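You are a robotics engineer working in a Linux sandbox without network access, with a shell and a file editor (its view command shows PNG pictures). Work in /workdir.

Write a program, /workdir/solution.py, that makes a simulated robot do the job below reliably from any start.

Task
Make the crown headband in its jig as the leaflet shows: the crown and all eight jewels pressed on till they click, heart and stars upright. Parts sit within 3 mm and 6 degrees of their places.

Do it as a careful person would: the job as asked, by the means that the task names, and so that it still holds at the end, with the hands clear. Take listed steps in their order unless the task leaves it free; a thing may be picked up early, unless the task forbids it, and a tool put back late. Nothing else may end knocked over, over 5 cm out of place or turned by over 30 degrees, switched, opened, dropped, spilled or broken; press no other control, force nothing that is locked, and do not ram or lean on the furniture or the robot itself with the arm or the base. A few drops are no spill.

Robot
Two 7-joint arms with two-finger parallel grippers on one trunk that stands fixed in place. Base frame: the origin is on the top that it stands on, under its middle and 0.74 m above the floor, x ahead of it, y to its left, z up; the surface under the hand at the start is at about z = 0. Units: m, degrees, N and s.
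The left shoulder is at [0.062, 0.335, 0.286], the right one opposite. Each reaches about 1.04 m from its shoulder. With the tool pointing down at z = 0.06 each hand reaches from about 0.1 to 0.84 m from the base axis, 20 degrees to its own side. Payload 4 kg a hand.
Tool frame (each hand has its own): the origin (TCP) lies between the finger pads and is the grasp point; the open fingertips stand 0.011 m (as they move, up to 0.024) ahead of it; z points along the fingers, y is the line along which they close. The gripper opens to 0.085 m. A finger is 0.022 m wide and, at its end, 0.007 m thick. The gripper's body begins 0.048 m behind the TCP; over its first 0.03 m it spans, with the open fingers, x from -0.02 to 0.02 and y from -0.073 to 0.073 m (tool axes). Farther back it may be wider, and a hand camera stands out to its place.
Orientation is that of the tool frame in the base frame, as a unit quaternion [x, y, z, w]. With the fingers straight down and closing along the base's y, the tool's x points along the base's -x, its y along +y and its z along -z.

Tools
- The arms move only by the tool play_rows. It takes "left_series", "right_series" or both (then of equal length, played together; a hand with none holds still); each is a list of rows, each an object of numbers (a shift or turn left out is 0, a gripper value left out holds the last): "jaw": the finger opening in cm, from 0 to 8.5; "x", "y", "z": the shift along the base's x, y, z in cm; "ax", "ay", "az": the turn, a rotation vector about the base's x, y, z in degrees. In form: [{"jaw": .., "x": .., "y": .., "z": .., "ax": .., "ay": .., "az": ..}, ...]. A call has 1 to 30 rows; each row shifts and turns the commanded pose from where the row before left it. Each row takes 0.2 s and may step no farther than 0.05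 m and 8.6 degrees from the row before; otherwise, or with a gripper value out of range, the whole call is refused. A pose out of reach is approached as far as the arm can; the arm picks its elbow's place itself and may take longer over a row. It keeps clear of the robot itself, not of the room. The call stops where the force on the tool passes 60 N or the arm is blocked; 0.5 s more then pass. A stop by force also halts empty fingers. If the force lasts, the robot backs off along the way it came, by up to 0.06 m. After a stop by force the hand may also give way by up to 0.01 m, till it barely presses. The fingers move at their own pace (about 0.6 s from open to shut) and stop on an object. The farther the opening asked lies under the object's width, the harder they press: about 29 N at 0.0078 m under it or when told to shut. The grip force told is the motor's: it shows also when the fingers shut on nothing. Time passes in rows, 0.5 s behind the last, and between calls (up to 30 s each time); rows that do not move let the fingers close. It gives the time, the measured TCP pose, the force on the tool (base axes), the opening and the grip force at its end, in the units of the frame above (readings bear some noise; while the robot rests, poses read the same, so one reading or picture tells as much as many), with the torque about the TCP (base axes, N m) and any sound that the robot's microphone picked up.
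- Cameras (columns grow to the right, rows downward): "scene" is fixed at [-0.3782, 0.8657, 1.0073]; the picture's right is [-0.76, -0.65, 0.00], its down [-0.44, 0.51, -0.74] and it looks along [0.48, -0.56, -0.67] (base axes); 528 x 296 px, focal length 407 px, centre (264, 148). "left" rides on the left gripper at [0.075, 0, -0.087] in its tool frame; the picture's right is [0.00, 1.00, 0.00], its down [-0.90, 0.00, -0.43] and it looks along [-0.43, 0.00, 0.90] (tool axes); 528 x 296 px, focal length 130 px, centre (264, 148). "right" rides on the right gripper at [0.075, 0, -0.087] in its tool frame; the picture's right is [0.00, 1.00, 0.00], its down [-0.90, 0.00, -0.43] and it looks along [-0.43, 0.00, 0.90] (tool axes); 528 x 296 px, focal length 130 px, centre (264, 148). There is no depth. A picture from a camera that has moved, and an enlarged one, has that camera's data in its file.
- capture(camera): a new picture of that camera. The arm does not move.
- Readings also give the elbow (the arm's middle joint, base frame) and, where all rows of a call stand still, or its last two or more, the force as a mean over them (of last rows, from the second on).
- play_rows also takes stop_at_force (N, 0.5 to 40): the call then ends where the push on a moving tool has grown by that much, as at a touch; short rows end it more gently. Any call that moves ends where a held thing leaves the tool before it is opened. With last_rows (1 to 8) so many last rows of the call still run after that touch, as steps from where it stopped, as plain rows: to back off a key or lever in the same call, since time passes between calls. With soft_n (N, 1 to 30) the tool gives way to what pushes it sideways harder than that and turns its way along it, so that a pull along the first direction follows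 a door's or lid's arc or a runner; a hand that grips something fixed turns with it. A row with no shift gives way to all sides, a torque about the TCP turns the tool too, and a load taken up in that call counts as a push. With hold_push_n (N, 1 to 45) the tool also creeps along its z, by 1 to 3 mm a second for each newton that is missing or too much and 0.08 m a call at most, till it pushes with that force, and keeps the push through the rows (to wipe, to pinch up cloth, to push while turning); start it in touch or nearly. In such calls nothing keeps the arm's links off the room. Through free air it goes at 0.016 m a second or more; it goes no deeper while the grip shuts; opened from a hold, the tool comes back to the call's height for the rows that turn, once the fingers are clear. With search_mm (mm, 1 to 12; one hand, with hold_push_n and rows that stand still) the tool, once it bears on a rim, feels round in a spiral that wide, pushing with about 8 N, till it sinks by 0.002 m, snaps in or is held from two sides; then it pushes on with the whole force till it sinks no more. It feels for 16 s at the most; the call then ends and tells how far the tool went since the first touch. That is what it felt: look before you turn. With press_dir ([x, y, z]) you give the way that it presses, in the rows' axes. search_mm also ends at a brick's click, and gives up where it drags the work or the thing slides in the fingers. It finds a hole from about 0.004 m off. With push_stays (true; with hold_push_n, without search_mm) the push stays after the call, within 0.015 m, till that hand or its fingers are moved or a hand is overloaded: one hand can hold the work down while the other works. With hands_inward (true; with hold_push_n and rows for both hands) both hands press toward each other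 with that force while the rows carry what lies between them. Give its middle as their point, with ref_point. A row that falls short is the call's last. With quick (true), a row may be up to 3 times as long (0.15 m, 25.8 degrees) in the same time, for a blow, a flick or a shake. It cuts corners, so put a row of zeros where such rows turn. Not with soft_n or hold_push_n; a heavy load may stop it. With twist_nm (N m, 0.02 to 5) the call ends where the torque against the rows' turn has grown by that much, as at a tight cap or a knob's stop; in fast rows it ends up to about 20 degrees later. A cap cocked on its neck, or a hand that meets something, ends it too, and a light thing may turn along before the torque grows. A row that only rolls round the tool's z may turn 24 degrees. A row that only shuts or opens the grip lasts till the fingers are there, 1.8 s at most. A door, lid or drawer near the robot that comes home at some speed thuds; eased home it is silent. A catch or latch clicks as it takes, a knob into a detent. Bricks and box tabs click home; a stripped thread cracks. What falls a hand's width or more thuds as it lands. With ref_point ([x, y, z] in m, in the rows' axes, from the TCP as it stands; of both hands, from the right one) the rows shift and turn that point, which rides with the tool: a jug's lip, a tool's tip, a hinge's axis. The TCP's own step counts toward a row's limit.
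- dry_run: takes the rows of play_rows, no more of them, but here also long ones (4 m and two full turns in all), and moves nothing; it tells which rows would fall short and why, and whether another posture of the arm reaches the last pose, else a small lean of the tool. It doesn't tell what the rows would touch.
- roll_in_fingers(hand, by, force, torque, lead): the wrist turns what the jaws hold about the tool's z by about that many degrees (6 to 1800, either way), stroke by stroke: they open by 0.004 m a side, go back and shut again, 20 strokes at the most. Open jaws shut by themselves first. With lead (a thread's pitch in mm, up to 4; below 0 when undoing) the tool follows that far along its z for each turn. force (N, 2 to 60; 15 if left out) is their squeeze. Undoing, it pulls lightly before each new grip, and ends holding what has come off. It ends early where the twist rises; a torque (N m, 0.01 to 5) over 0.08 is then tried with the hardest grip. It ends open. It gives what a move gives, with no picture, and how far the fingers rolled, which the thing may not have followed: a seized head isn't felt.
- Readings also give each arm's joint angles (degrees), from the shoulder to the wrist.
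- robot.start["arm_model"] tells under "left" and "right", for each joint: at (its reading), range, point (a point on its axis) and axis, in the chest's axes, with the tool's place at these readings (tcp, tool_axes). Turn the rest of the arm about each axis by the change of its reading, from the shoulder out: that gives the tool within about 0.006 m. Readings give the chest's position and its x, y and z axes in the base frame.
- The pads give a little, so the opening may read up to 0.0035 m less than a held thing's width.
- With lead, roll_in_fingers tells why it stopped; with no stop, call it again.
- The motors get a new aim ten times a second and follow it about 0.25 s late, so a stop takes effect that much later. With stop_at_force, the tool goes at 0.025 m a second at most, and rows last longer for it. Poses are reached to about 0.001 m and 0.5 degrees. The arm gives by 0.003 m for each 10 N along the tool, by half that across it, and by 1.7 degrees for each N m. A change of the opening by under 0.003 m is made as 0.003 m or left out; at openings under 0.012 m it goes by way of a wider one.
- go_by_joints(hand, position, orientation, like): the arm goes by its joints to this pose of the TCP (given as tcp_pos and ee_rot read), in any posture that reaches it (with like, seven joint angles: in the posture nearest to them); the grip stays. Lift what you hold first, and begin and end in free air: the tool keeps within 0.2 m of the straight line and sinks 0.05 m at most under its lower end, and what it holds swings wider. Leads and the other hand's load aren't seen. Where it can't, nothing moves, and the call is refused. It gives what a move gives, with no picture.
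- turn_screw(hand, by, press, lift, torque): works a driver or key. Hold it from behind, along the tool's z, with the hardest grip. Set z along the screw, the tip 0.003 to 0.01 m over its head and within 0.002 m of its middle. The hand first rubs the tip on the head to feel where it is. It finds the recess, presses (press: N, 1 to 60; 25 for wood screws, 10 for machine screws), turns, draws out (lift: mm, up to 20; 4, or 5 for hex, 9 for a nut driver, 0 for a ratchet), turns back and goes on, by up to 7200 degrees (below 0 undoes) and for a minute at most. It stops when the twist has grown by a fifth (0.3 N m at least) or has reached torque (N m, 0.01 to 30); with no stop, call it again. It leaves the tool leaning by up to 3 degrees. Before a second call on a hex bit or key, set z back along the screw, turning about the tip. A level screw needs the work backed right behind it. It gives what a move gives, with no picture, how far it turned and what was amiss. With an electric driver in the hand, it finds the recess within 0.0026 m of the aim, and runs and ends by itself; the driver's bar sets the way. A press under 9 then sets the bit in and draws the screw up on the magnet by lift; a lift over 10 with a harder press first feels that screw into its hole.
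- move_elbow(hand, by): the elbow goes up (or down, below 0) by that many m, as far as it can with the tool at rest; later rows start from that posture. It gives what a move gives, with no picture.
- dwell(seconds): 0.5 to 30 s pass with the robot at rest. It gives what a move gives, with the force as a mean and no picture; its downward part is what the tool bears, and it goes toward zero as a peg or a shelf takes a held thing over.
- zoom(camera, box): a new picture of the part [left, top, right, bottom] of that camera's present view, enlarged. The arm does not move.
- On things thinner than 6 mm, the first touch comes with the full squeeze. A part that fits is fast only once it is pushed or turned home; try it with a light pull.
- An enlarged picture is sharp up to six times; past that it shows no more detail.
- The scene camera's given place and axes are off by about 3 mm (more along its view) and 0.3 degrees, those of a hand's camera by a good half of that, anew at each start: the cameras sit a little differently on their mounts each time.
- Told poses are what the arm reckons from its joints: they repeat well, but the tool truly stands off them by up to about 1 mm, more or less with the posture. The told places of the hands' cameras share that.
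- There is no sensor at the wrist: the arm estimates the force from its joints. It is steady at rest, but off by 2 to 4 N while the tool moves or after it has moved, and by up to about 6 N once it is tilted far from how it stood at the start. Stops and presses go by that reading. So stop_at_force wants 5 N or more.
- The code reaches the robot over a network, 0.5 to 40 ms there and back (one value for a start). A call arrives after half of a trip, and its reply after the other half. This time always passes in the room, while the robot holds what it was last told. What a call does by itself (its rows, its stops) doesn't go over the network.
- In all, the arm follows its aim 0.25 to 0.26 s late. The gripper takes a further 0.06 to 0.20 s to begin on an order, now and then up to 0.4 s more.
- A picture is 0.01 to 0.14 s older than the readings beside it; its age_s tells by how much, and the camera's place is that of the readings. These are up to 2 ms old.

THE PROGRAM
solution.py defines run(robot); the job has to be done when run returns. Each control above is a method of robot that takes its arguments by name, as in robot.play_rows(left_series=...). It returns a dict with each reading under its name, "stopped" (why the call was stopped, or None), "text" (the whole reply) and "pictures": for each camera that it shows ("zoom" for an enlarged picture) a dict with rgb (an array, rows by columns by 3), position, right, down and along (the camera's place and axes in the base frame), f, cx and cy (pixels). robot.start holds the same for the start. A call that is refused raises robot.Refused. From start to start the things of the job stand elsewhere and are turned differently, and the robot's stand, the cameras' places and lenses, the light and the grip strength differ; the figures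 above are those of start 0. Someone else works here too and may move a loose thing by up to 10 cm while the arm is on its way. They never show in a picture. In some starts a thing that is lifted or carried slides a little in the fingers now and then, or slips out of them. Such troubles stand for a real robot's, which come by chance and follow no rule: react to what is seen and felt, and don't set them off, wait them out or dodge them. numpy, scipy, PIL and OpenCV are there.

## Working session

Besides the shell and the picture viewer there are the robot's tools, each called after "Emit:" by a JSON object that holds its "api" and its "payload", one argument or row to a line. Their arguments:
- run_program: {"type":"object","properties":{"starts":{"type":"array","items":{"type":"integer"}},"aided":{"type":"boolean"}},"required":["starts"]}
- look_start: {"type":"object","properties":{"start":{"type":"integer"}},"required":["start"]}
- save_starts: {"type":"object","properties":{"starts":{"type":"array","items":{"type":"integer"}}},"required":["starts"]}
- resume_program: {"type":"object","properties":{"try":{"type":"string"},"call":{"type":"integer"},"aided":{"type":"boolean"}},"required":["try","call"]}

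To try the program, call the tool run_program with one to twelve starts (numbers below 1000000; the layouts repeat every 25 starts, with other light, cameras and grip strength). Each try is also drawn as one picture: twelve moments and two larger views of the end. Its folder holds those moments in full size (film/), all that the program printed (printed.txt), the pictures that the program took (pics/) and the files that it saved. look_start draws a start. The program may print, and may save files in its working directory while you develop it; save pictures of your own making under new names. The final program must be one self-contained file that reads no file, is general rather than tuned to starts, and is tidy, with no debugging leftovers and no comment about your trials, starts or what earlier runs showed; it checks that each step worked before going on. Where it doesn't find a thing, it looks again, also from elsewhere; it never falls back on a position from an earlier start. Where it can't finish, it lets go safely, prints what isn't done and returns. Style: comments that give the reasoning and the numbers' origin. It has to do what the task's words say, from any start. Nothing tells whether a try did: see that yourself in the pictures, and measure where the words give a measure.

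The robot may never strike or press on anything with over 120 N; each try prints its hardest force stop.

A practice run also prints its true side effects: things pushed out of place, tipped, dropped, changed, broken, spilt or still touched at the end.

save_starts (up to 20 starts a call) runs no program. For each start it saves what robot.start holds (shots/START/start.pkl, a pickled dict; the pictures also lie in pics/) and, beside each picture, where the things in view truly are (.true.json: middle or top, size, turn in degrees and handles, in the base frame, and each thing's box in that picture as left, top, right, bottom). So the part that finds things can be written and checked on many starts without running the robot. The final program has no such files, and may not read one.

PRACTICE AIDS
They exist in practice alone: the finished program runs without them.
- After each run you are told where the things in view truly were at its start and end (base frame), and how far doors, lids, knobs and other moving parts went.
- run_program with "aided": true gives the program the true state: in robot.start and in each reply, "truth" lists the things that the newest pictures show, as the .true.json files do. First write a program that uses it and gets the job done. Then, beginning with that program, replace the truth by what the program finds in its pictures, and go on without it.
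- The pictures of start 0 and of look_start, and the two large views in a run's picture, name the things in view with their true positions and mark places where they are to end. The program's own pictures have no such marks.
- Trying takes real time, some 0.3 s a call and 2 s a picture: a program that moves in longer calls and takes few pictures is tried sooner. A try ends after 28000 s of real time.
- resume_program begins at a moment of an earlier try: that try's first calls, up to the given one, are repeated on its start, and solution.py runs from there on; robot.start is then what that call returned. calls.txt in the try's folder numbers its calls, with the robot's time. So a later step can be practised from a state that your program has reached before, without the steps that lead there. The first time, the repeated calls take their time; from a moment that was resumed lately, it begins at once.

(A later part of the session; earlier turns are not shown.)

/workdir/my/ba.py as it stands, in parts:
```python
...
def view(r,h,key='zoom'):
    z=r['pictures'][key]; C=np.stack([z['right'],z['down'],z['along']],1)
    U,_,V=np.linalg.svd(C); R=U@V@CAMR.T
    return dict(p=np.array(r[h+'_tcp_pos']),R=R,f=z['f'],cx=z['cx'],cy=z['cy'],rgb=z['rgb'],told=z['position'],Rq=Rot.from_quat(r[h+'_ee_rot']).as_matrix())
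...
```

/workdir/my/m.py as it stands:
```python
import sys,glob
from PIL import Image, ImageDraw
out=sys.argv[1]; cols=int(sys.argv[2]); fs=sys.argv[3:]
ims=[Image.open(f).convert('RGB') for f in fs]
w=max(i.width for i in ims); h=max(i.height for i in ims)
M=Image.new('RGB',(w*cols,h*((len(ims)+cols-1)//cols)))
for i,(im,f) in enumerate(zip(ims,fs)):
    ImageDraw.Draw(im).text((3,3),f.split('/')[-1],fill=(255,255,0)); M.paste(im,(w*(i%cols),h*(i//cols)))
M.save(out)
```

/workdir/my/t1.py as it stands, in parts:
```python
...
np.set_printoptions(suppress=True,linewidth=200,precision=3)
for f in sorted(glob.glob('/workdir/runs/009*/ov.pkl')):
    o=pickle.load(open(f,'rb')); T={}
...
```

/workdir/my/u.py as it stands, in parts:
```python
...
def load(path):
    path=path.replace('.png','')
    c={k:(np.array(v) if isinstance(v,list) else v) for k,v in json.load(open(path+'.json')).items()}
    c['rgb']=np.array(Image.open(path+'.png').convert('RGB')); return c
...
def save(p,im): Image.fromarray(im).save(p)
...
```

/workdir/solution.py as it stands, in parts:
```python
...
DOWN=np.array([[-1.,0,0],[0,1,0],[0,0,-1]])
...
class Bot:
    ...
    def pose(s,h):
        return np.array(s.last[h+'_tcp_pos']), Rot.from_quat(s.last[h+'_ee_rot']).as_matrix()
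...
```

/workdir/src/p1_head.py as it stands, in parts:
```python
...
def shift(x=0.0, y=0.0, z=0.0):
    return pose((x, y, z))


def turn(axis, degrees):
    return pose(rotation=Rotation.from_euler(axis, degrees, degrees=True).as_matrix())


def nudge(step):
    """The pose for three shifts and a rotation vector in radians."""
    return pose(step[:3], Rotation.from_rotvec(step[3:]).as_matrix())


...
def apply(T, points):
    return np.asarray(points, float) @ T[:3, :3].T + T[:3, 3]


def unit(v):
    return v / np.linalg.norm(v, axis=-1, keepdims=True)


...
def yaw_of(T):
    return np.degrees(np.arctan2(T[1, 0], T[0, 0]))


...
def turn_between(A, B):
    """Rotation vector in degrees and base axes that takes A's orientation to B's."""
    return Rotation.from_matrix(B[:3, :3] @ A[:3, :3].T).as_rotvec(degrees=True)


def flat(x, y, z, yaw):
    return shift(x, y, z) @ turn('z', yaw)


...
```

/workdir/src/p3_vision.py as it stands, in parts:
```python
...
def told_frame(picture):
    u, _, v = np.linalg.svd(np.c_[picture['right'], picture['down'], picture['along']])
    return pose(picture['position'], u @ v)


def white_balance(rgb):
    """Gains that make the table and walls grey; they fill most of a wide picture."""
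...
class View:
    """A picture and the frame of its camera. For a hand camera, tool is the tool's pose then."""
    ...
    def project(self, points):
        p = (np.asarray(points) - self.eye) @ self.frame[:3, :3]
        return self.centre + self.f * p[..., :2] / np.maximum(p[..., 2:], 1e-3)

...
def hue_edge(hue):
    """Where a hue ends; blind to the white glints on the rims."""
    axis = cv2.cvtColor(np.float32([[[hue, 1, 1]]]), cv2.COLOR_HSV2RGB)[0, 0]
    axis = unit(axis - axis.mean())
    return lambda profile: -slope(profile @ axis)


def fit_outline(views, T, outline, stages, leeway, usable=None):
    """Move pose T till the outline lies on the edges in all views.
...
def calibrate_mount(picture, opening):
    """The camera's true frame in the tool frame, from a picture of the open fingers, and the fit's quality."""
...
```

View /workdir/pics/m2.png

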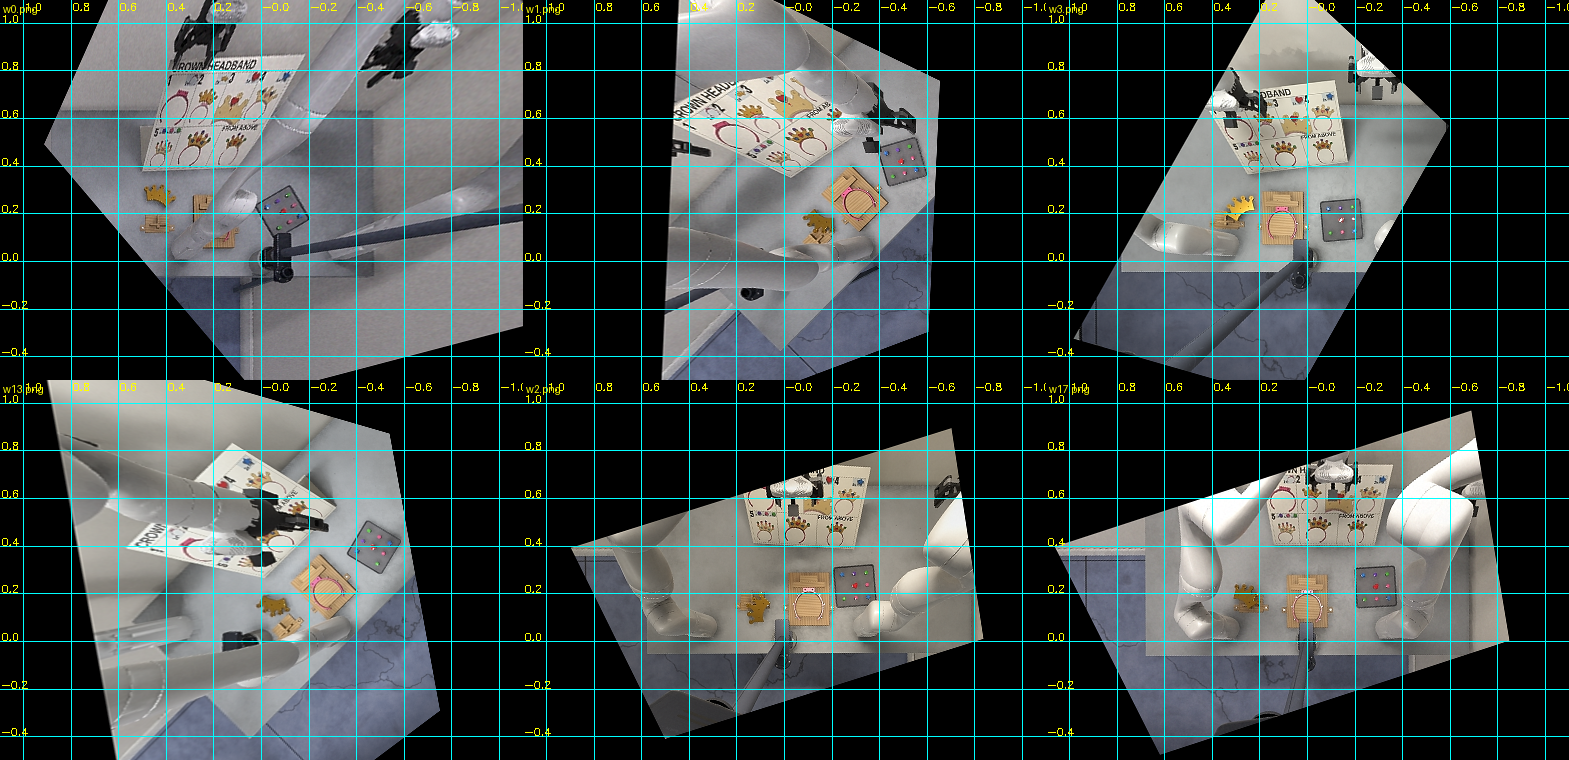

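```bash
cd /workdir; cat > src/p4_arm.py <<'E'

# ---------------------------------------------------------------------------------------------
# The arms
# ---------------------------------------------------------------------------------------------

# Link lengths from the arm model: shoulder to elbow, elbow to wrist, wrist to TCP.
UPPER_ARM, FOREARM, WRIST_TO_TCP = 0.4208, 0.3145, 0.3095
# The elbow's stop keeps the wrist 0.243 m from the shoulder; stretched it reaches 0.735 m.
WRIST_RANGE = (0.256, 0.715)
FULL_OPENING = 0.085
# The hand as balls in the tool frame (x, y, z, radius): fingers, knuckles, body, wrist, camera.
HAND_BALLS = np.array([(0, s * 0.045, -0.005, 0.016) for s in (-1, 1)] + [(0, s * 0.052, -0.06, 0.024) for s in (-1, 1)]
                      + [(0, 0, -z, 0.048) for z in (0.11, 0.17, 0.24, 0.31)] + [(0.08, 0, -0.10, 0.032)])


class Trouble(Exception):
    """A step has not worked."""


def tip_ahead(opening):
    """How far the fingertips stand ahead of the TCP. They swing on 57 mm links, from 10.4 mm when open."""
    return np.sqrt(0.05715 ** 2 - (opening / 2 - 0.0052) ** 2) - 0.0329


class Arm:
    """One arm with its gripper and camera."""

    def __init__(self, robot, side):
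        self.robot, self.side = robot, side
        model = robot.start['arm_model'][side]
        self.chest = pose(robot.start['chest position'], np.array(robot.start['chest axes']).T)
        self.axes, self.points = unit(np.array(model['axis'], float)), np.array(model['point'], float)
        self.model_joints = np.array(model['at'])
        self.model_tool = pose(model['tcp'], np.array(model['tool_axes']).T)
        self.shoulder = apply(self.chest, self.points[1])
        # Stretched upward, the joints turn about z and y alternately; the two arms differ in sign.
        links = self.links(np.zeros(7))
        self.signs = np.sign([(T[:3, :3] @ axis).sum() for T, axis in zip(links, self.axes)])
        self.mount, self.gains = CAMERA, np.ones(3, np.float32)
        self.read(robot.start)
        self.aim = self.tool

    def links(self, joints):
        T, frames = self.chest, []
        for axis, point, angle in zip(self.axes, self.points, np.radians(joints - self.model_joints)):
            T = T @ pose(point) @ nudge(np.r_[0, 0, 0, axis * angle]) @ pose(-point)
            frames.append(T)
        return frames

    def tool_at(self, joints):
        return self.links(joints)[-1] @ self.model_tool

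    def joints_for(self, T):
        """Joint angles with the elbow straight up, or None where T is out of reach or near a stop."""
        wrist = apply(T, (0, 0, -WRIST_TO_TCP)) - self.shoulder
        far = np.linalg.norm(wrist)
        if not WRIST_RANGE[0] < far < WRIST_RANGE[1]:
            return None
        swing = np.degrees(np.arctan2(wrist[1], wrist[0]))
        lift = np.degrees(np.arccos(wrist[2] / far)
                          - np.arccos((UPPER_ARM ** 2 + far ** 2 - FOREARM ** 2) / (2 * UPPER_ARM * far)))
        bend = np.degrees(np.arccos((far ** 2 - UPPER_ARM ** 2 - FOREARM ** 2) / (2 * UPPER_ARM * FOREARM)))
        rest = inv(turn('z', swing) @ turn('y', lift + bend)) @ T @ turn('z', 180)
        twist, tip, roll = Rotation.from_matrix(rest[:3, :3]).as_euler('ZYZ', degrees=True)
        if abs(roll) > 160 or abs(twist) > 80 or not 10 < tip < 110:
            return None
        return self.signs * [swing, lift, 0, bend, twist, tip, roll]

    def read(self, reply):
        self.reply = reply
        self.tool = pose(reply[self.side + '_tcp_pos'], Rotation.from_quat(reply[self.side + '_ee_rot']).as_matrix())
        self.opening = reply[self.side + '_width']
        self.force = np.array(reply[self.side + '_ft_force'])
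        self.joints = np.array(reply[self.side + '_joint angles'])

    def play(self, rows, **options):
        """Play rows; True if they ran to their end. Wherever the tool gave way, it is the new aim."""
        self.read(self.robot.play_rows(**{self.side + '_series': rows}, **options))
        if self.reply['stopped'] or np.linalg.norm(self.tool[:3, 3] - self.aim[:3, 3]) > 2 * MM:
            self.aim = self.tool
        return not self.reply['stopped']

    def move(self, goal, step=0.02, opening=None, **options):
        """Go straight to goal in rows of this length, and let the arm settle there."""
        way, rotation = goal[:3, 3] - self.aim[:3, 3], turn_between(self.aim, goal)
        count = int(np.clip(np.ceil(max(np.linalg.norm(way) / step, np.linalg.norm(rotation) / 5)), 1, 29))
        row = dict(zip(('x', 'y', 'z', 'ax', 'ay', 'az'), (np.r_[100 * way, rotation] / count).tolist()))
        if opening is not None:
            row['jaw'] = 100 * float(opening)
        self.aim = goal
        return self.play([row] * count + [{'z': 0.0}], **options)

    def grip(self, opening):
        return self.play([{'jaw': 100 * float(opening)}, {'z': 0.0}, {'z': 0.0}])

    def swing_to(self, goal):
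        """Go by the joints. Long turns in rows would let the elbow drift down toward the table."""
        self.read(self.robot.go_by_joints(
            hand=self.side, position=goal[:3, 3].tolist(), like=self.joints_for(goal).tolist(),
            orientation=Rotation.from_matrix(goal[:3, :3]).as_quat().tolist()))
        self.aim = goal
        return self.play([{'z': 0.0}]) and np.linalg.norm(self.tool[:3, 3] - goal[:3, 3]) < 5 * MM

    def view_of(self, picture):
        # The told camera axes give the tool's orientation to more digits than its quaternion does.
        tool = pose(self.tool[:3, 3], (told_frame(picture) @ inv(CAMERA))[:3, :3])
        return View(picture, tool @ self.mount, self.gains, tool)

    def look_around(self):
        picture = self.robot.capture(camera=self.side)['pictures'][self.side]
        self.gains, self.focal = white_balance(picture['rgb']), picture['f']
        return self.view_of(picture)

    def zoom(self, middle, factor):
        half = np.array([WIDTH, HEIGHT]) / (2 * factor)
        middle = np.clip(middle, half, (WIDTH, HEIGHT) - half)
        box = np.r_[middle - half, middle + half].clip(0, (WIDTH, HEIGHT) * 2)
        return self.robot.zoom(camera=self.side, box=box.tolist())['pictures']['zoom']

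    def look_at(self, points):
        """The largest picture that holds these points; beyond six times it would gain nothing."""
        p = apply(inv(self.tool @ self.mount), points)
        uv = self.focal * p[:, :2] / np.maximum(p[:, 2:], 0.01) + (WIDTH / 2, HEIGHT / 2)
        factor = np.clip(((WIDTH, HEIGHT) / (np.ptp(uv, axis=0) + 4)).min(), 1, 6)
        return self.view_of(self.zoom((uv.min(axis=0) + uv.max(axis=0)) / 2, factor))

    def calibrate(self):
        """Measure the camera's mount on the open fingers, which lie just under the picture's middle."""
        mount, quality = calibrate_mount(self.zoom((WIDTH / 2, HEIGHT / 2 + 51), 3), self.opening)
        if quality > 0.6:
            self.mount = mount
        return quality > 0.6
E
cat > my/common.py <<'E'

import pickle
np.set_printoptions(suppress=True, linewidth=200, precision=2)
def truth(r, name):
    return [t for t in r['truth'] if t['name'] == name]
def show(T): return f"{(T[:3,3]*1000).round(2)} yaw {yaw_of(T):.2f} rv {Rotation.from_matrix((turn('z',-yaw_of(T))@T)[:3,:3]).as_rotvec(degrees=True)[:2].round(2)}"
def diff(A, B):
    D = inv(B) @ A
    return f"{(D[:3,3]*1000).round(2)} {Rotation.from_matrix(D[:3,:3]).as_rotvec(degrees=True).round(2)}"
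def short(r):
    return ' | '.join(l for l in r['text'].split('\n') if not any(k in l for k in ('joint','elbow','chest','ee_rot','right_' if 0 else '~')))
def box_of(T, x, y):
    return apply(T, [(a*MM, b*MM, 0) for a in x for b in y])
E
cat > my/e1.py <<'E'

def run(robot):
    L, R = Arm(robot, 'left'), Arm(robot, 'right')
    log = {}
    for a in (L, R):
        a.move(shift(z=max(0, 0.31 - a.tool[2, 3])) @ a.tool, 0.04)
    R.swing_to(flat(0.30, -0.55, 0.33, 180) @ DOWN)
    L.swing_to(flat(0.275, 0.17, 0.33, 180) @ DOWN)
    for a in (L, R):
        a.look_around(); print(a.calibrate(), diff(a.mount, CAMERA))
    t = truth(robot.start, 'pink headband')[0]; tab = flat(*t['centre'][:2], TAB_Z, t['yaw']) @ shift(y=0.0585)
    t = truth(robot.start, 'gold crown')[0]; crown = flat(*t['centre'][:2], 0.0135, t['yaw'])
    for flip in (0, 180):
        G = turn('z', flip) @ shift(y=0) 
        print(flip, L.joints_for(tab @ G @ DOWN), L.joints_for(crown @ G @ DOWN))
    flip = 180 if L.joints_for(tab @ turn('z', 180) @ DOWN) is not None and L.joints_for(crown @ turn('z', 180) @ DOWN) is not None else 0
    G = shift(y=8.7 * MM, z=-5 * MM + tip_ahead(0.0745)) @ turn('z', flip) @ DOWN
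    seat = shift(y=17.5 * MM, z=6.3 * MM)
    L.swing_to(flat(0.25, -0.1, 0.33, yaw_of(tab) + flip) @ DOWN)
    L.swing_to(shift(z=0.09) @ tab @ seat @ G)
    V = [L.look_at(box_of(tab, (-34, 34), (-18, 18)))]
    T1, q = fit_outline(V, tab, TAB_OUTLINE, [(0.004, hue_edge(338)), (0.002, hue_edge(338)), (0.001, hue_edge(338)), (0.0006, any_edge)], (5, 5, 0.5, 0.3, 0.3, 3))
    print('tab1', show(T1), q)
    L.move(shift(z=0.02) @ T1 @ seat @ G)
    V.append(L.look_at(box_of(T1, (-28, 28), (-12, 12))))
    tab, q = fit_outline(V, T1, TAB_OUTLINE, [(0.001, hue_edge(338)), (0.0006, any_edge), (0.0006, any_edge)], (5, 5, 2, 0.3, 0.3, 3))
    print('tab2', show(tab), q, 'tool err', diff(L.tool, L.aim))
    log['tab'] = V, tab
    L.move(shift(z=0.12) @ tab @ seat @ G)
    L.swing_to(shift(z=0.10) @ crown @ G)
    V = [L.look_at(box_of(crown, (-80, 80), (-55, 58)))]
    def hidden(view, T):
        return ((view.eye - apply(T, CROWN_OUTLINE.points)) * (CROWN_OUTLINE.outward @ T[:3, :3].T)).sum(axis=1) < 0.01
    C1, q = fit_outline(V, crown, CROWN_OUTLINE, [(0.008, gold_edge), (0.005, gold_edge), (0.003, gold_edge), (0.0015, any_edge), (0.001, any_edge)], (10, 10, 10, 10, 10, 6), hidden)
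    print('crown1', show(C1), q)
    L.move(shift(z=0.035) @ C1 @ G)
    V.append(L.look_at(box_of(C1, (-72, 72), (-45, 48))))
    crown, q = fit_outline(V, C1, CROWN_OUTLINE, [(0.002, any_edge), (0.0012, any_edge), (0.0007, any_edge)], (10, 10, 10, 10, 10, 6), hidden)
    print('crown2', show(crown), q)
    log['crown'] = V, crown
    L.move(crown @ shift(z=0.015) @ G)
    L.move(crown @ G, 0.005, stop_at_force=8); print(short(L.reply), diff(L.tool, crown @ G))
    log['atgrasp'] = L.look_at(box_of(crown, (-72, 72), (-45, 48)))
    L.grip(0.06); print(short(L.reply))
    held = inv(L.tool) @ crown
    L.move(shift(z=0.10) @ L.aim, 0.01); print(short(L.reply))
    L.swing_to(shift(z=0.06) @ tab @ seat @ G)
    C = L.tool @ held
    V = [L.look_at(box_of(C, (-72, 72), (-45, 48))), L.look_at(box_of(C, (-72, 0), (-45, 48))), L.look_at(box_of(C, (0, 72), (-45, 48)))]
    C2, q = fit_outline(V, C, CROWN_OUTLINE, [(0.003, gold_edge), (0.0015, any_edge), (0.001, any_edge), (0.0007, any_edge)], (3, 3, 3, 3, 3, 3), hidden)
    print('held', diff(C2, C), q)
    held = inv(V[0].tool) @ C2
    log['held'] = V, C2
    goal = tab @ seat @ inv(held)
    L.move(shift(z=0.012) @ goal, 0.01); print(diff(L.tool, L.aim))
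    L.move(shift(z=0.002) @ goal, 0.002, stop_at_force=6); print(short(L.reply), diff(L.tool @ held, tab @ seat))
    L.play([{'z': 0.0}] * 10, hold_push_n=25, search_mm=4); print(short(L.reply), diff(L.tool @ held, tab @ seat))
    L.aim = L.tool
    L.grip(0.085); print(short(L.reply))
    L.move(shift(z=0.03) @ L.aim, 0.01)
    C = tab @ seat
    V = [L.look_at(box_of(C, (-72, 72), (-45, 48)))]
    L.move(shift(z=0.06) @ L.aim)
    V.append(L.look_at(box_of(C, (-72, 72), (-45, 48))))
    C2, q = fit_outline(V, C, CROWN_OUTLINE, [(0.004, gold_edge), (0.002, any_edge), (0.001, any_edge), (0.0007, any_edge)], (3, 3, 3, 3, 3, 3), hidden)
    print('seated', diff(C2, tab), q)
    log['seated'] = V, C2
    pickle.dump({k: ([vars(v) for v in x[0]], x[1]) if isinstance(x, tuple) else vars(x) for k, x in log.items()}, open('log.pkl', 'wb'))
E
cat src/p[1-4]*.py my/common.py my/e1.py > solution.py; python3 -c "
import pickle
exec(open('solution.py').read())
class Rb: start=pickle.load(open('shots/1/start.pkl','rb'))
for s in ('left','right'):
    a=Arm(Rb,s); print(a.signs,a.shoulder,diff(a.tool_at(a.joints),a.tool))
    for T in (flat(.3,-.1,.05,170)@turn('y',8)@DOWN, flat(.275,.17,.33,180)@DOWN,flat(.275,.17,.33,0)@DOWN):
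        q=a.joints_for(T); print(q, q is not None and diff(a.tool_at(q),T))
print([tip_ahead(w) for w in (0,.015,.0745,.085)])
"
```

```text
[-1.  1.  1.  1.  1.  1.  1.] [0.06 0.33 0.29] [ 0.75 -0.22 -0.06] [0.04 0.05 0.08]
[ 65.57  40.73   0.   101.33  11.85  33.97 -65.18] [-4.47  4.63 -0.72] [ 0.    0.   -0.01]
[ 37.78  -5.57   0.   107.48  -0.    78.09 -37.78] [-4.99  4.31 -0.04] [-0.    0.   -0.01]
[ 37.78  -5.57   0.   107.48   0.    78.09 142.22] [ 5.14 -4.31 -0.04] [ 0.   -0.   -0.01]
[ 1.  1. -1.  1. -1.  1. -1.] [ 0.06 -0.33  0.29] [-0.12  0.32  0.47] [-0.05  0.05  0.01]
[ 50.49  29.43  -0.   130.63  23.89  17.4  -83.16] [-0.01 -5.61 -0.08] [-0.    0.   -0.02]
[ 66.72  33.96  -0.    55.15  -0.    90.89 -66.72] [ 0.78 -5.27  0.  ] [-0.01  0.   -0.02]
[ 66.72  33.96  -0.    55.15  -0.    90.89 113.28] [-0.72  5.36  0.  ] [ 0.01 -0.   -0.02]
[np.float64(0.02401293789640454), np.float64(0.024203699529890356), np.float64(0.014417227306764292), np.float64(0.010399336022622795)]
```

```bash
cd /workdir; sed -i 's|self.shoulder = apply(self.chest, self.points\[1\])|self.shoulder = apply(self.chest, (*self.points[0, :2], self.points[1, 2]))|' src/p4_arm.py; cat src/p[1-4]*.py my/common.py my/e1.py > solution.py; python3 -c "
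import pickle
exec(open('solution.py').read())
class Rb: start=pickle.load(open('shots/1/start.pkl','rb'))
for s in ('left','right'):
    a=Arm(Rb,s)
    for T in (flat(.3,-.1,.05,170)@turn('y',8)@DOWN, flat(.275,.17,.33,180)@DOWN):
        q=a.joints_for(T); print(q, q is not None and diff(a.tool_at(q),T))
"
```

```text
[ 64.93  40.61   0.   101.6   11.84  33.73 -64.55] [-0.95  0.57 -0.23] [ 0.    0.   -0.01]
[ 36.65  -5.39   0.   107.32  -0.    78.06 -36.65] [-0.78  0.92 -0.04] [-0.    0.   -0.01]
[ 50.22  29.11  -0.   131.55  24.69  16.81 -83.74] [-1.31 -0.4  -0.27] [-0.    0.   -0.02]
[ 66.72  33.08  -0.    56.68  -0.    90.24 -66.72] [-1.42 -0.37  0.  ] [-0.01  0.   -0.02]
```

Emit:
{"api": "run_program", "payload": {
  "starts": [1],
  "aided": true
}}

```text
start 1: the program ran to its end; ended at 80 s after 41 calls; force stops 0; side effects: none; picture: runs/010_start1/film.png
truly, at the start (base frame, m): gold crown middle [0.161, -0.157, 0.008], turned 65.0 degrees; red heart jewel middle [0.414, -0.499, 0.01], turned -49.0 degrees; blue star jewel middle [0.449, -0.435, 0.01], turned -60.0 degrees; blue star jewel middle [0.382, -0.56, 0.01], turned -94.0 degrees; green round jewel middle [0.352, -0.464, 0.01], turned -74.0 degrees; pink round jewel middle [0.428, -0.546, 0.01], turned -65.0 degrees; purple round jewel middle [0.462, -0.484, 0.01], turned -74.0 degrees; pink round jewel middle [0.366, -0.512, 0.01], turned -54.0 degrees; green round jewel middle [0.476, -0.532, 0.01], turned -74.0 degrees; leaflet middle [0.544, -0.16, 0.133], turned -57.0 degrees; jewel tray middle [0.414, -0.498, 0.005], turned -74.0 degrees; pink headband middle [0.246, -0.32, 0.016], turned -45.0 degrees
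truly, at the end (base frame, m): gold crown middle [0.161, -0.156, 0.008], turned 65.0 degrees; red heart jewel middle [0.414, -0.499, 0.01], turned -49.0 degrees; blue star jewel middle [0.449, -0.435, 0.01], turned -60.0 degrees; blue star jewel middle [0.382, -0.56, 0.01], turned -94.0 degrees; green round jewel middle [0.352, -0.464, 0.01], turned -74.0 degrees; pink round jewel middle [0.428, -0.546, 0.01], turned -65.0 degrees; purple round jewel middle [0.462, -0.484, 0.01], turned -74.0 degrees; pink round jewel middle [0.366, -0.512, 0.01], turned -54.0 degrees; green round jewel middle [0.476, -0.532, 0.01], turned -74.0 degrees; pink headband middle [0.247, -0.32, 0.016], turned -46.0 degrees; leaflet middle [0.544, -0.16, 0.133], turned -57.0 degrees; jewel tray middle [0.414, -0.498, 0.005], turned -74.0 degrees
: [0.3001, -0.55, 0.3301] | right_ft_force: [2.3, -1.4, -1.0] | right_torque: [0.38, 0.38, 0.03] | right_width: 0.0851 | right_grip_force: 0.1 | stopped in row 4 (left hand): the force on the tool changed by as much as was asked; the commanded pose now lies on the row's line, as far along as the tool got [ 0.68  0.21 -4.94] [0.05 0.16 0.  ]
t: 45.4 | left_tcp_pos: [0.1549, -0.1549, 0.0318] | left_ft_force: [0.4, -0.5, 7.9] | left_mean force: [0.17, -0.17, 6.18] | left_torque: [0.02, 0.01, 0.03] | left_width: 0.0604 | left_grip_force: 1.0 | right_tcp_pos: [0.3001, -0.55, 0.3301] | right_ft_force: [2.2, -1.5, -1.1] | right_mean force: [2.3, -1.49, -1.02] | right_torque: [0.39, 0.38, 0.03] | right_width: 0.0851 | right_grip_force: 0.0
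t: 48.1 | left_tcp_pos: [0.1538, -0.1537, 0.1278] | left_ft_force: [-0.1, -0.2, -0.1] | left_torque: [-0.02, 0.02, 0.01] | left_width: 0.0604 | left_grip_force: 0.1 | right_tcp_pos: [0.3001, -0.55, 0.33] | right_ft_force: [2.2, -1.7, -1.0] | right_torque: [0.42, 0.36, 0.03] | right_width: 0.0851 | right_grip_force: 0.1
held [-0.72 -1.22 -2.67] [-1.2   3.57  0.47] 0.3676092544987147
[-0.39 -0.01 -0.14] [ 0.04 -0.32  0.07]
t: 58.9 | left_tcp_pos: [0.3046, -0.2588, 0.0505] | left_ft_force: [0.7, 0.7, 2.0] | left_torque: [-0.14, 0.07, 0.14] | left_width: 0.0604 | left_grip_force: 0.0 | right_tcp_pos: [0.3001, -0.55, 0.3301] | right_ft_force: [2.3, -1.4, -1.1] | right_torque: [0.38, 0.39, 0.03] | right_width: 0.0851 | right_grip_force: 0.0 [ 0.1  -0.04  2.61] [ 0.05  0.32 -0.06]
t: 75.6 | left_tcp_pos: [0.3137, -0.2527, 0.0407] | left_ft_force: [-3.5, 1.2, 11.0] | left_mean force: [0.36, 0.03, 8.25] | left_torque: [0.08, 0.3, -0.09] | left_width: 0.0612 | left_grip_force: 2.1 | right_tcp_pos: [0.3001, -0.5499, 0.3301] | right_ft_force: [2.2, -1.5, -1.0] | right_mean force: [2.27, -1.43, -1.01] | right_torque: [0.37, 0.37, 0.02] | right_width: 0.0851 | right_grip_force: 0.1 | the left tool went since the first touch: [0.0092, 0.007, -0.0001] [ 1.92 10.42 -7.09] [-0.58  0.29 -2.7 ]
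t: 77.5 | left_tcp_pos: [0.314, -0.2524, 0.0408] | left_ft_force: [0.9, -0.5, 2.2] | left_mean force: [0.81, -0.48, 2.25] | left_torque: [0.03, 0.05, 0.09] | left_width: 0.0851 | left_grip_force: 0.1 | right_tcp_pos: [0.3001, -0.55, 0.33] | right_ft_force: [2.3, -1.4, -1.0] | right_mean force: [2.3, -1.38, -0.99] | right_torque: [0.38, 0.39, 0.03] | right_width: 0.0851 | right_grip_force: 0.0
seated [ 1.02 18.63  6.22] [ 1.02  1.02 -1.25] 0.3411458333333333
```

```bash
cd /workdir; head -c 2200 runs/010_start1/printed.txt; echo; ls runs/010_start1/pics | grep png | tr '\n' ' '; P=runs/010_start1/pics; python3 my/m.py pics/m1.png 3 $(ls $P/*zoom.png | sed -n 3,8p)
```

```text
True [1.1  2.33 2.48] [0.03 0.17 0.07]
True [ 1.77 -0.14 -3.25] [ 0.14  0.19 -0.05]
0 [ 69.51  62.56   0.    55.93   0.    61.51 155.49] [78.27 46.87  0.   95.87  0.   37.26 36.73]
180 [ 69.51  62.56   0.    55.93  -0.    61.51 -24.51] [  78.27   46.87    0.     95.87   -0.     37.26 -143.27]
tab1 [ 287.24 -277.46   20.22] yaw -45.01 rv [0.01 0.13] 0.8316831683168316
tab2 [ 287.37 -277.41   20.33] yaw -44.93 rv [0.   0.29] 0.8861386138613861 tool err [ 0.17 -0.27 -0.05] [-0.01  0.13  0.17]
crown1 [ 161.79 -157.13   13.44] yaw 64.94 rv [-0.01  0.11] 0.9629629629629629
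crown2 [ 161.76 -157.24   13.38] yaw 65.00 rv [-0.27  0.03] 0.939209726443769
t: 43.6 | left_tcp_pos: [0.1543, -0.153, 0.0277] | left_ft_force: [0.9, 0.7, 3.0] | left_torque: [-0.14, 0.02, 0.07] | left_width: 0.0851 | left_grip_force: 0.4 | right_tcp_pos: [0.3001, -0.55, 0.3301] | right_ft_force: [2.3, -1.4, -1.0] | right_torque: [0.38, 0.38, 0.03] | right_width: 0.0851 | right_grip_force: 0.1 | stopped in row 4 (left hand): the force on the tool changed by as much as was asked; the commanded pose now lies on the row's line, as far along as the tool got [ 0.68  0.21 -4.94] [0.05 0.16 0.  ]
t: 45.4 | left_tcp_pos: [0.1549, -0.1549, 0.0318] | left_ft_force: [0.4, -0.5, 7.9] | left_mean force: [0.17, -0.17, 6.18] | left_torque: [0.02, 0.01, 0.03] | left_width: 0.0604 | left_grip_force: 1.0 | right_tcp_pos: [0.3001, -0.55, 0.3301] | right_ft_force: [2.2, -1.5, -1.1] | right_mean force: [2.3, -1.49, -1.02] | right_torque: [0.39, 0.38, 0.03] | right_width: 0.0851 | right_grip_force: 0.0
t: 48.1 | left_tcp_pos: [0.1538, -0.1537, 0.1278] | left_ft_force: [-0.1, -0.2, -0.1] | left_torque: [-0.02, 0.02, 0.01] | left_width: 0.0604 | left_grip_force: 0.1 | right_tcp_pos: [0.3001, -0.55, 0.33] | right_ft_force: [2.2, -1.7, -1.0] | right_torque: [0.42, 0.36, 0.03] | right_width: 0.0851 | right_grip_force: 0.1
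held [-0.72 -1.22 -2.67] [-1.2   3.57  0.47] 0.3676092544987147
[-0.39 -0.01 -0.14] [ 0.04 -0.32  0.07]
t: 58.9 | left_tcp_pos: [0.3046, -0.2588, 0.0505] | left_ft_force: [0.7, 0.7, 2.0] | left_torque: [-0.14, 0.07, 0.14] | left_width: 0.0604 | left_grip_force: 0.0 | right_tcp_pos: [0.3001, -0.55, 0.3301] | 
000_left.png 000_right.png 000_scene.png 009_left.png 010_zoom.png 011_right.png 012_zoom.png 018_zoom.png 020_zoom.png 025_zoom.png 027_zoom.png 030_zoom.png 037_zoom.png 038_zoom.png 039_zoom.png 046_zoom.png 048_zoom.png 
```

View /workdir/pics/m1.png

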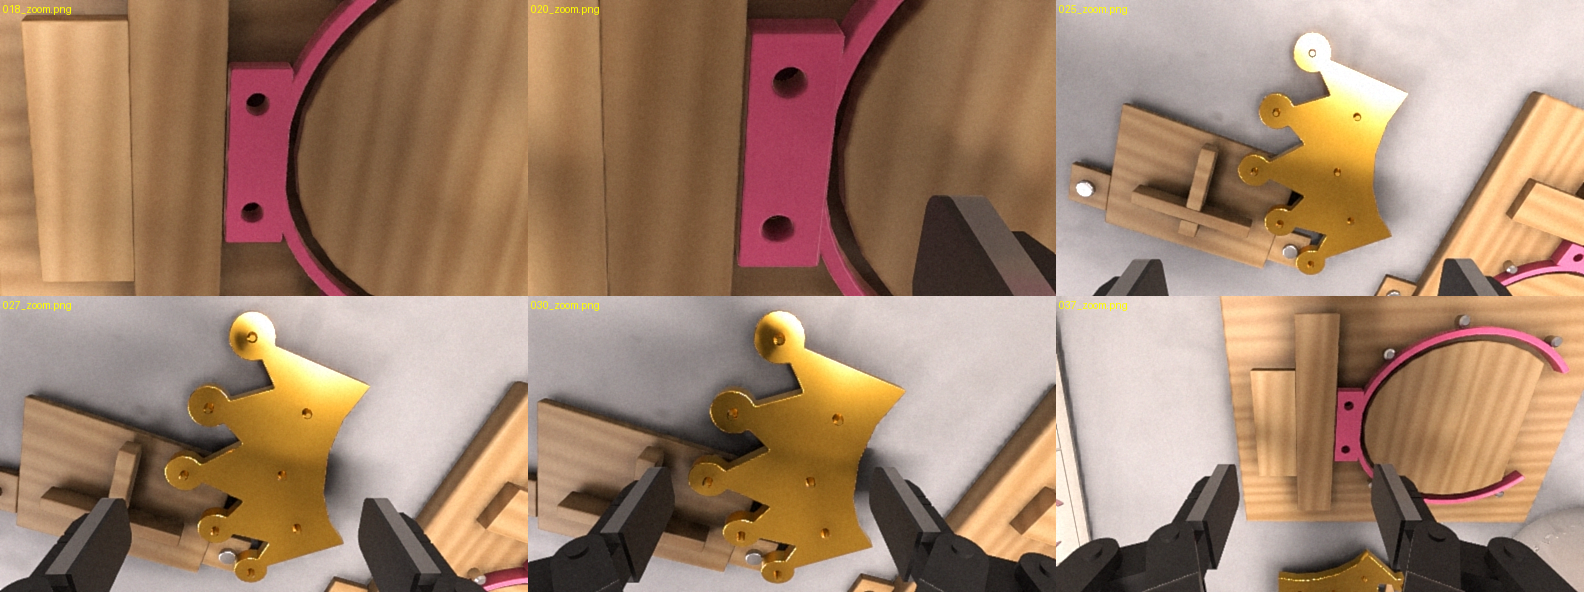

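```bash
cd /workdir; cat > my/lv.py <<'E'
import glob,pickle,sys
exec(''.join(open(f).read() for f in sorted(glob.glob('/workdir/src/p[1234]*.py'))))
exec(open('/workdir/my/common.py').read())
from PIL import Image
def mk(d):
    v=View.__new__(View); v.__dict__.update(d); return v
def rect(v,T,w,h,res,grid=10,marks=None):
    nx,ny=int(w/res),int(h/res)
    X,Y=np.meshgrid((np.arange(nx)+.5-nx/2)*res,-(np.arange(ny)+.5-ny/2)*res)
    P=apply(T,np.dstack([X,Y,0*X])*MM)
    uv=(v.project(P)-.5).astype(np.float32)
    im=cv2.remap(v.rgb,uv[...,0],uv[...,1],cv2.INTER_CUBIC).clip(0,255).astype(np.uint8)
    if grid:
        ov=im.copy()
        for k in range(-30,31):
            x=int(round(nx/2+k*grid/res)); y=int(round(ny/2-k*grid/res))
            cv2.line(ov,(x,0),(x,ny),(0,255,255),1); cv2.line(ov,(0,y),(nx,y),(0,255,255),1)
            cv2.putText(ov,str(k*grid),(x+1,10),0,0.35,(255,255,255)); cv2.putText(ov,str(k*grid),(0,y-1),0,0.35,(255,255,255))
        im=cv2.addWeighted(im,0.7,ov,0.3,0)
    if marks is not None:
        for p in marks: cv2.circle(im,(int(round((nx/2+p[0]/res-.5)*16)),int(round((ny/2-p[1]/res-.5)*16))),12,(0,255,0),-1,cv2.LINE_AA,4)
    return im
def put(name,ims,cols):
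    h=max(i.shape[0] for i in ims); w=max(i.shape[1] for i in ims)
    M=np.zeros((h*((len(ims)+cols-1)//cols),w*cols,3),np.uint8)
    for k,i in enumerate(ims): M[h*(k//cols):h*(k//cols)+i.shape[0],w*(k%cols):w*(k%cols)+i.shape[1]]=i
    Image.fromarray(M).save('/workdir/pics/'+name)
E
cat > my/t2.py <<'E'
exec(open('/workdir/my/lv.py').read())
ims=[]
for f in sorted(glob.glob('/workdir/runs/009*/ov.pkl')):
    o=pickle.load(open(f,'rb')); T={}
    for k in o:
        for t in o[k].get('truth',[]): T.setdefault(t['name'],t)
    t=T['pink headband']; B=flat(*t['centre'][:2],0.01,t['yaw'])@shift(y=.0595)
    R=B@shift(-.235,-.02)
    best=None
    for h in('left','right'):
        m,q=calibrate_mount(o[h+'F']['pictures']['zoom'],o['read'][h+'_width'])
        p=o[h+'A']['pictures']['zoom']; tool=told_frame(p)@inv(CAMERA); tool[:3,3]=o['read'][h+'_tcp_pos']
        v=View(p,tool@m,white_balance(p['rgb'])); d=np.linalg.norm(v.project(R[:3,3])-[264,148])
        if best is None or d<best[0]: best=d,v
    ims.append(rect(best[1],R,240,200,.65,20))
put('m1.png',ims,4)
E
OMP_NUM_THREADS=1 python3 my/t2.py
```

```text
(no output)
```

View /workdir/pics/m1.png

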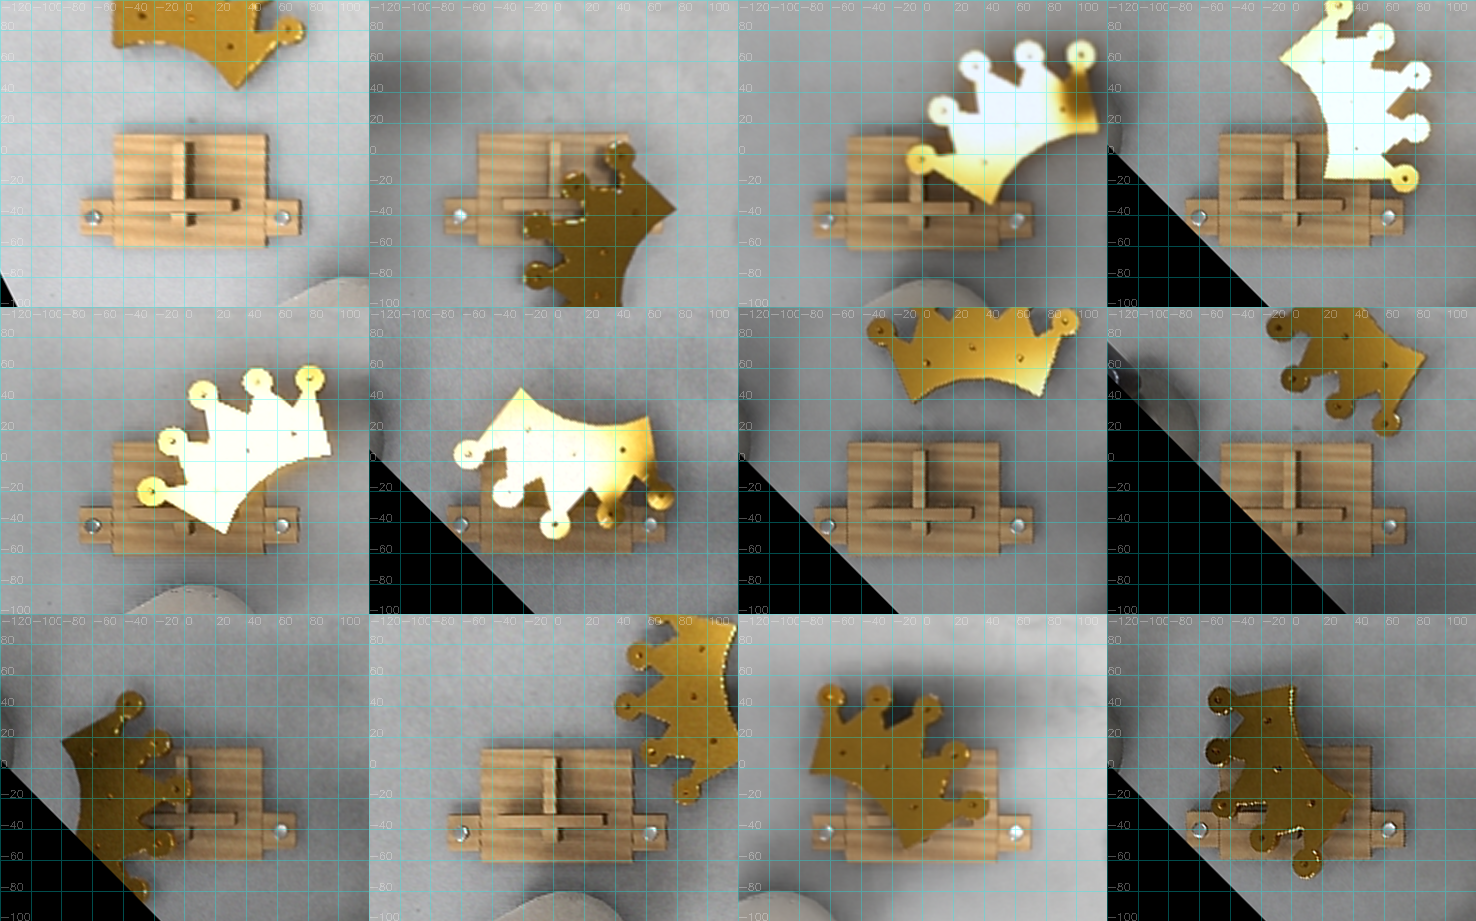

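```bash
cd /workdir; cat > my/t3.py <<'E'
exec(open('/workdir/my/lv.py').read())
log=pickle.load(open('/workdir/runs/010_start1/log.pkl','rb'))
tab=log['tab'][1]; tab=flat(tab[0,3],tab[1,3],0,yaw_of(tab))
V=[mk(d) for d in log['crown'][0]]
m=inv(V[0].tool)@V[0].frame
sys.path.insert(0,'/workdir/my'); import u
off=None
for n in ('004','008','013'):
    p=u.load(f'/workdir/runs/005_start1/pics/{n}_zoom.png'); tool=told_frame(p)@inv(CAMERA)
    if off is None:
        q=u.load('/workdir/runs/010_start1/pics/025_zoom.png'); off=V[0].tool[:3,3]-(told_frame(q)@inv(CAMERA))[:3,3]
    tool[:3,3]+=off; V.append(View(p,tool@m,np.ones(3,np.float32)))
ims=[]
for z in (6,20):
    ims+=[rect(v,tab@shift(-.235,-.05,z*MM),130,110,.33,10) for v in (V[0],V[1],V[3],V[4])]
put('m1.png',ims,4)
for v in V: print(apply(inv(tab@shift(-.235,-.05)),v.eye)*1000)
E
OMP_NUM_THREADS=1 python3 my/t3.py
```

```text
[ 28.8  111.12 208.02]
[ 29.63 111.86 142.97]
[ 61.6   48.41 176.21]
[  6.63  27.42 156.41]
[  2.94  88.58 146.51]
```

View /workdir/pics/m1.png

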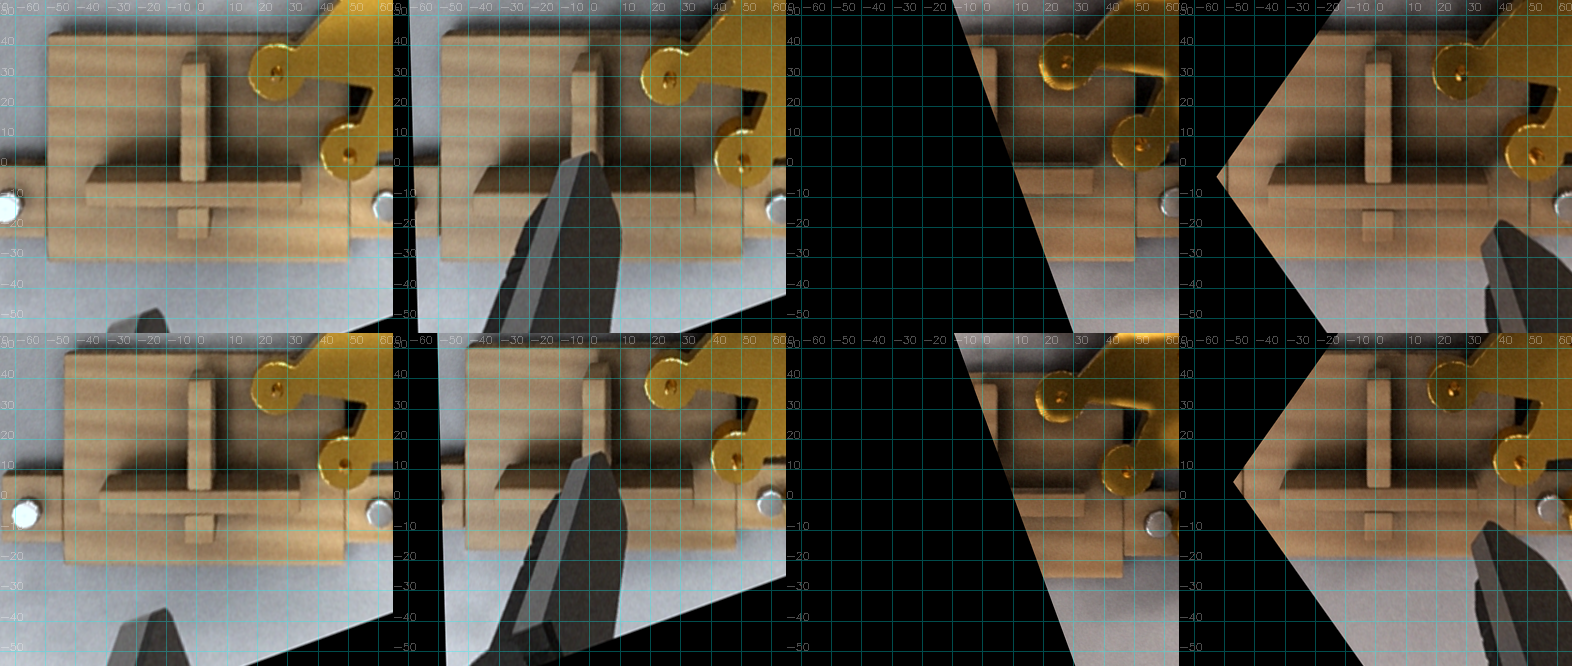

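```bash
cd /workdir; python3 - <<'E'
s=open('my/e1.py').read()
s=s.replace("G = shift(y=8.7 * MM, z=-5 * MM + tip_ahead(0.0745)) @ turn('z', flip) @ DOWN","W = 0.0658; G = turn('z', SIDE * 15.8) @ shift(-SIDE * 25 * MM, 7.5 * MM, -5 * MM + tip_ahead(W)) @ turn('z', flip) @ DOWN")
s=s.replace("def run(robot):","SIDE = -1\ndef run(robot):")
s=s.replace("L.move(crown @ shift(z=0.015) @ G)","L.move(crown @ shift(z=0.015) @ G, opening=W + 0.008)")
s=s.replace("L.grip(0.06)","L.grip(W - 0.012)").replace("L.grip(0.085)","L.grip(W + 0.008)").replace("L.move(shift(z=0.03) @ L.aim, 0.01)","L.move(shift(z=0.015) @ L.aim, 0.01); L.move(shift(z=0.015) @ L.aim, 0.01, opening=0.085)")
open('my/e1.py','w').write(s)
s=open('my/common.py').read()
i=s.index('def short'); j=s.index('def box_of')
s=s[:i]+'''def short(r, side='left'):
    other = 'right' if side == 'left' else 'left'
    return ' | '.join(l for l in r['text'].split('\\n') if not any(k in l for k in ('joint','elbow','chest','ee_rot','torque:',other + '_'))).replace(side + '_', '')
'''+s[j:]
open('my/common.py','w').write(s)
E
cat src/p[1-4]*.py my/common.py my/e1.py > solution.py
```

```text
(no output)
```

Emit:
{"api": "run_program", "payload": {
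  "starts": [1],
  "aided": true
}}

```text
start 1: the program ran to its end; ended at 81 s after 42 calls; force stops 0; side effects: none; picture: runs/011_start1/film.png
truly, at the start (base frame, m): gold crown middle [0.161, -0.157, 0.008], turned 65.0 degrees; red heart jewel middle [0.414, -0.499, 0.01], turned -49.0 degrees; blue star jewel middle [0.449, -0.435, 0.01], turned -60.0 degrees; blue star jewel middle [0.382, -0.56, 0.01], turned -94.0 degrees; green round jewel middle [0.352, -0.464, 0.01], turned -74.0 degrees; pink round jewel middle [0.428, -0.546, 0.01], turned -65.0 degrees; purple round jewel middle [0.462, -0.484, 0.01], turned -74.0 degrees; pink round jewel middle [0.366, -0.512, 0.01], turned -54.0 degrees; green round jewel middle [0.476, -0.532, 0.01], turned -74.0 degrees; leaflet middle [0.544, -0.16, 0.133], turned -57.0 degrees; jewel tray middle [0.414, -0.498, 0.005], turned -74.0 degrees; pink headband middle [0.246, -0.32, 0.016], turned -45.0 degrees
truly, at the end (base frame, m): gold crown middle [0.302, -0.263, 0.025], turned -44.0 degrees; red heart jewel middle [0.414, -0.499, 0.01], turned -49.0 degrees; blue star jewel middle [0.449, -0.435, 0.01], turned -60.0 degrees; blue star jewel middle [0.382, -0.56, 0.01], turned -94.0 degrees; green round jewel middle [0.352, -0.464, 0.01], turned -74.0 degrees; pink round jewel middle [0.428, -0.546, 0.01], turned -65.0 degrees; purple round jewel middle [0.462, -0.484, 0.01], turned -74.0 degrees; pink round jewel middle [0.366, -0.512, 0.01], turned -54.0 degrees; green round jewel middle [0.476, -0.532, 0.01], turned -74.0 degrees; pink headband middle [0.246, -0.319, 0.016], turned -45.0 degrees; leaflet middle [0.544, -0.16, 0.133], turned -57.0 degrees; jewel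 tray middle [0.414, -0.498, 0.005], turned -74.0 degrees
True [1.04 2.31 2.48] [0.02 0.19 0.06]
True [ 1.76 -0.14 -3.25] [ 0.14  0.19 -0.05]
0 [ 69.51  62.56   0.    55.93   0.    61.51 155.49] [78.27 46.87  0.   95.87  0.   37.26 36.73]
180 [ 69.51  62.56   0.    55.93  -0.    61.51 -24.51] [  78.27   46.87    0.     95.87   -0.     37.26 -143.27]
tab1 [ 287.35 -277.11   20.27] yaw -44.83 rv [-0.    0.14] 1.0
tab2 [ 287.55 -277.28   20.81] yaw -44.86 rv [-0.01  0.2 ] 0.995049504950495 tool err [ 0.08  0.4  -0.  ] [-0.17 -0.01 -0.12]
crown1 [ 161.92 -157.27   14.14] yaw 65.25 rv [-0.2  -0.31] 0.8851351351351351
crown2 [ 161.75 -157.58   13.42] yaw 65.10 rv [-0.28 -0.15] 0.8547297297297297
t: 43.8 | tcp_pos: [0.1725, -0.1336, 0.0254] | ft_force: [0.4, -0.2, 1.4] | width: 0.0745 | grip_force: 0.1 [0.23 0.06 0.17] [ 0.08 -0.16 -0.25]
t: 45.2 | tcp_pos: [0.1725, -0.1336, 0.0257] | ft_force: [0.7, -0.4, 2.0] | mean force: [0.56, -0.21, 1.76] | width: 0.0657 | grip_force: 41.9
t: 48.1 | tcp_pos: [0.1722, -0.1337, 0.1255] | ft_force: [0.8, -0.7, -0.2] | width: 0.0657 | grip_force: 42.2
held [ 0.17 -0.1  -0.24] [-0.13  0.69 -0.11] 0.870253164556962
[-0.18  0.19  0.39] [0.02 0.07 0.21]
t: 59.0 | tcp_pos: [0.3186, -0.2832, 0.0423] | ft_force: [1.2, -0.4, 1.2] | width: 0.0657 | grip_force: 41.8 [ 0.14 -0.11  2.48] [ 0.01 -0.08 -0.21]
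t: 76.1 | tcp_pos: [0.3206, -0.2812, 0.0418] | ft_force: [-0.4, -2.7, 8.2] | mean force: [0.13, 0.73, 8.21] | width: 0.0657 | grip_force: 42.7 | the left tool went since the first touch: [0.0018, 0.0023, -0.0002] [0.2  2.16 1.91] [-0.66 -0.25  0.7 ]
t: 77.9 | tcp_pos: [0.3205, -0.2812, 0.0419] | ft_force: [1.8, 0.4, 1.1] | mean force: [1.59, 0.24, 1.31] | width: 0.0741 | grip_force: 0.1
seated [ 0.15 18.96  9.34] [ 0.11 -0.36  0.47] 0.9261744966442953
```

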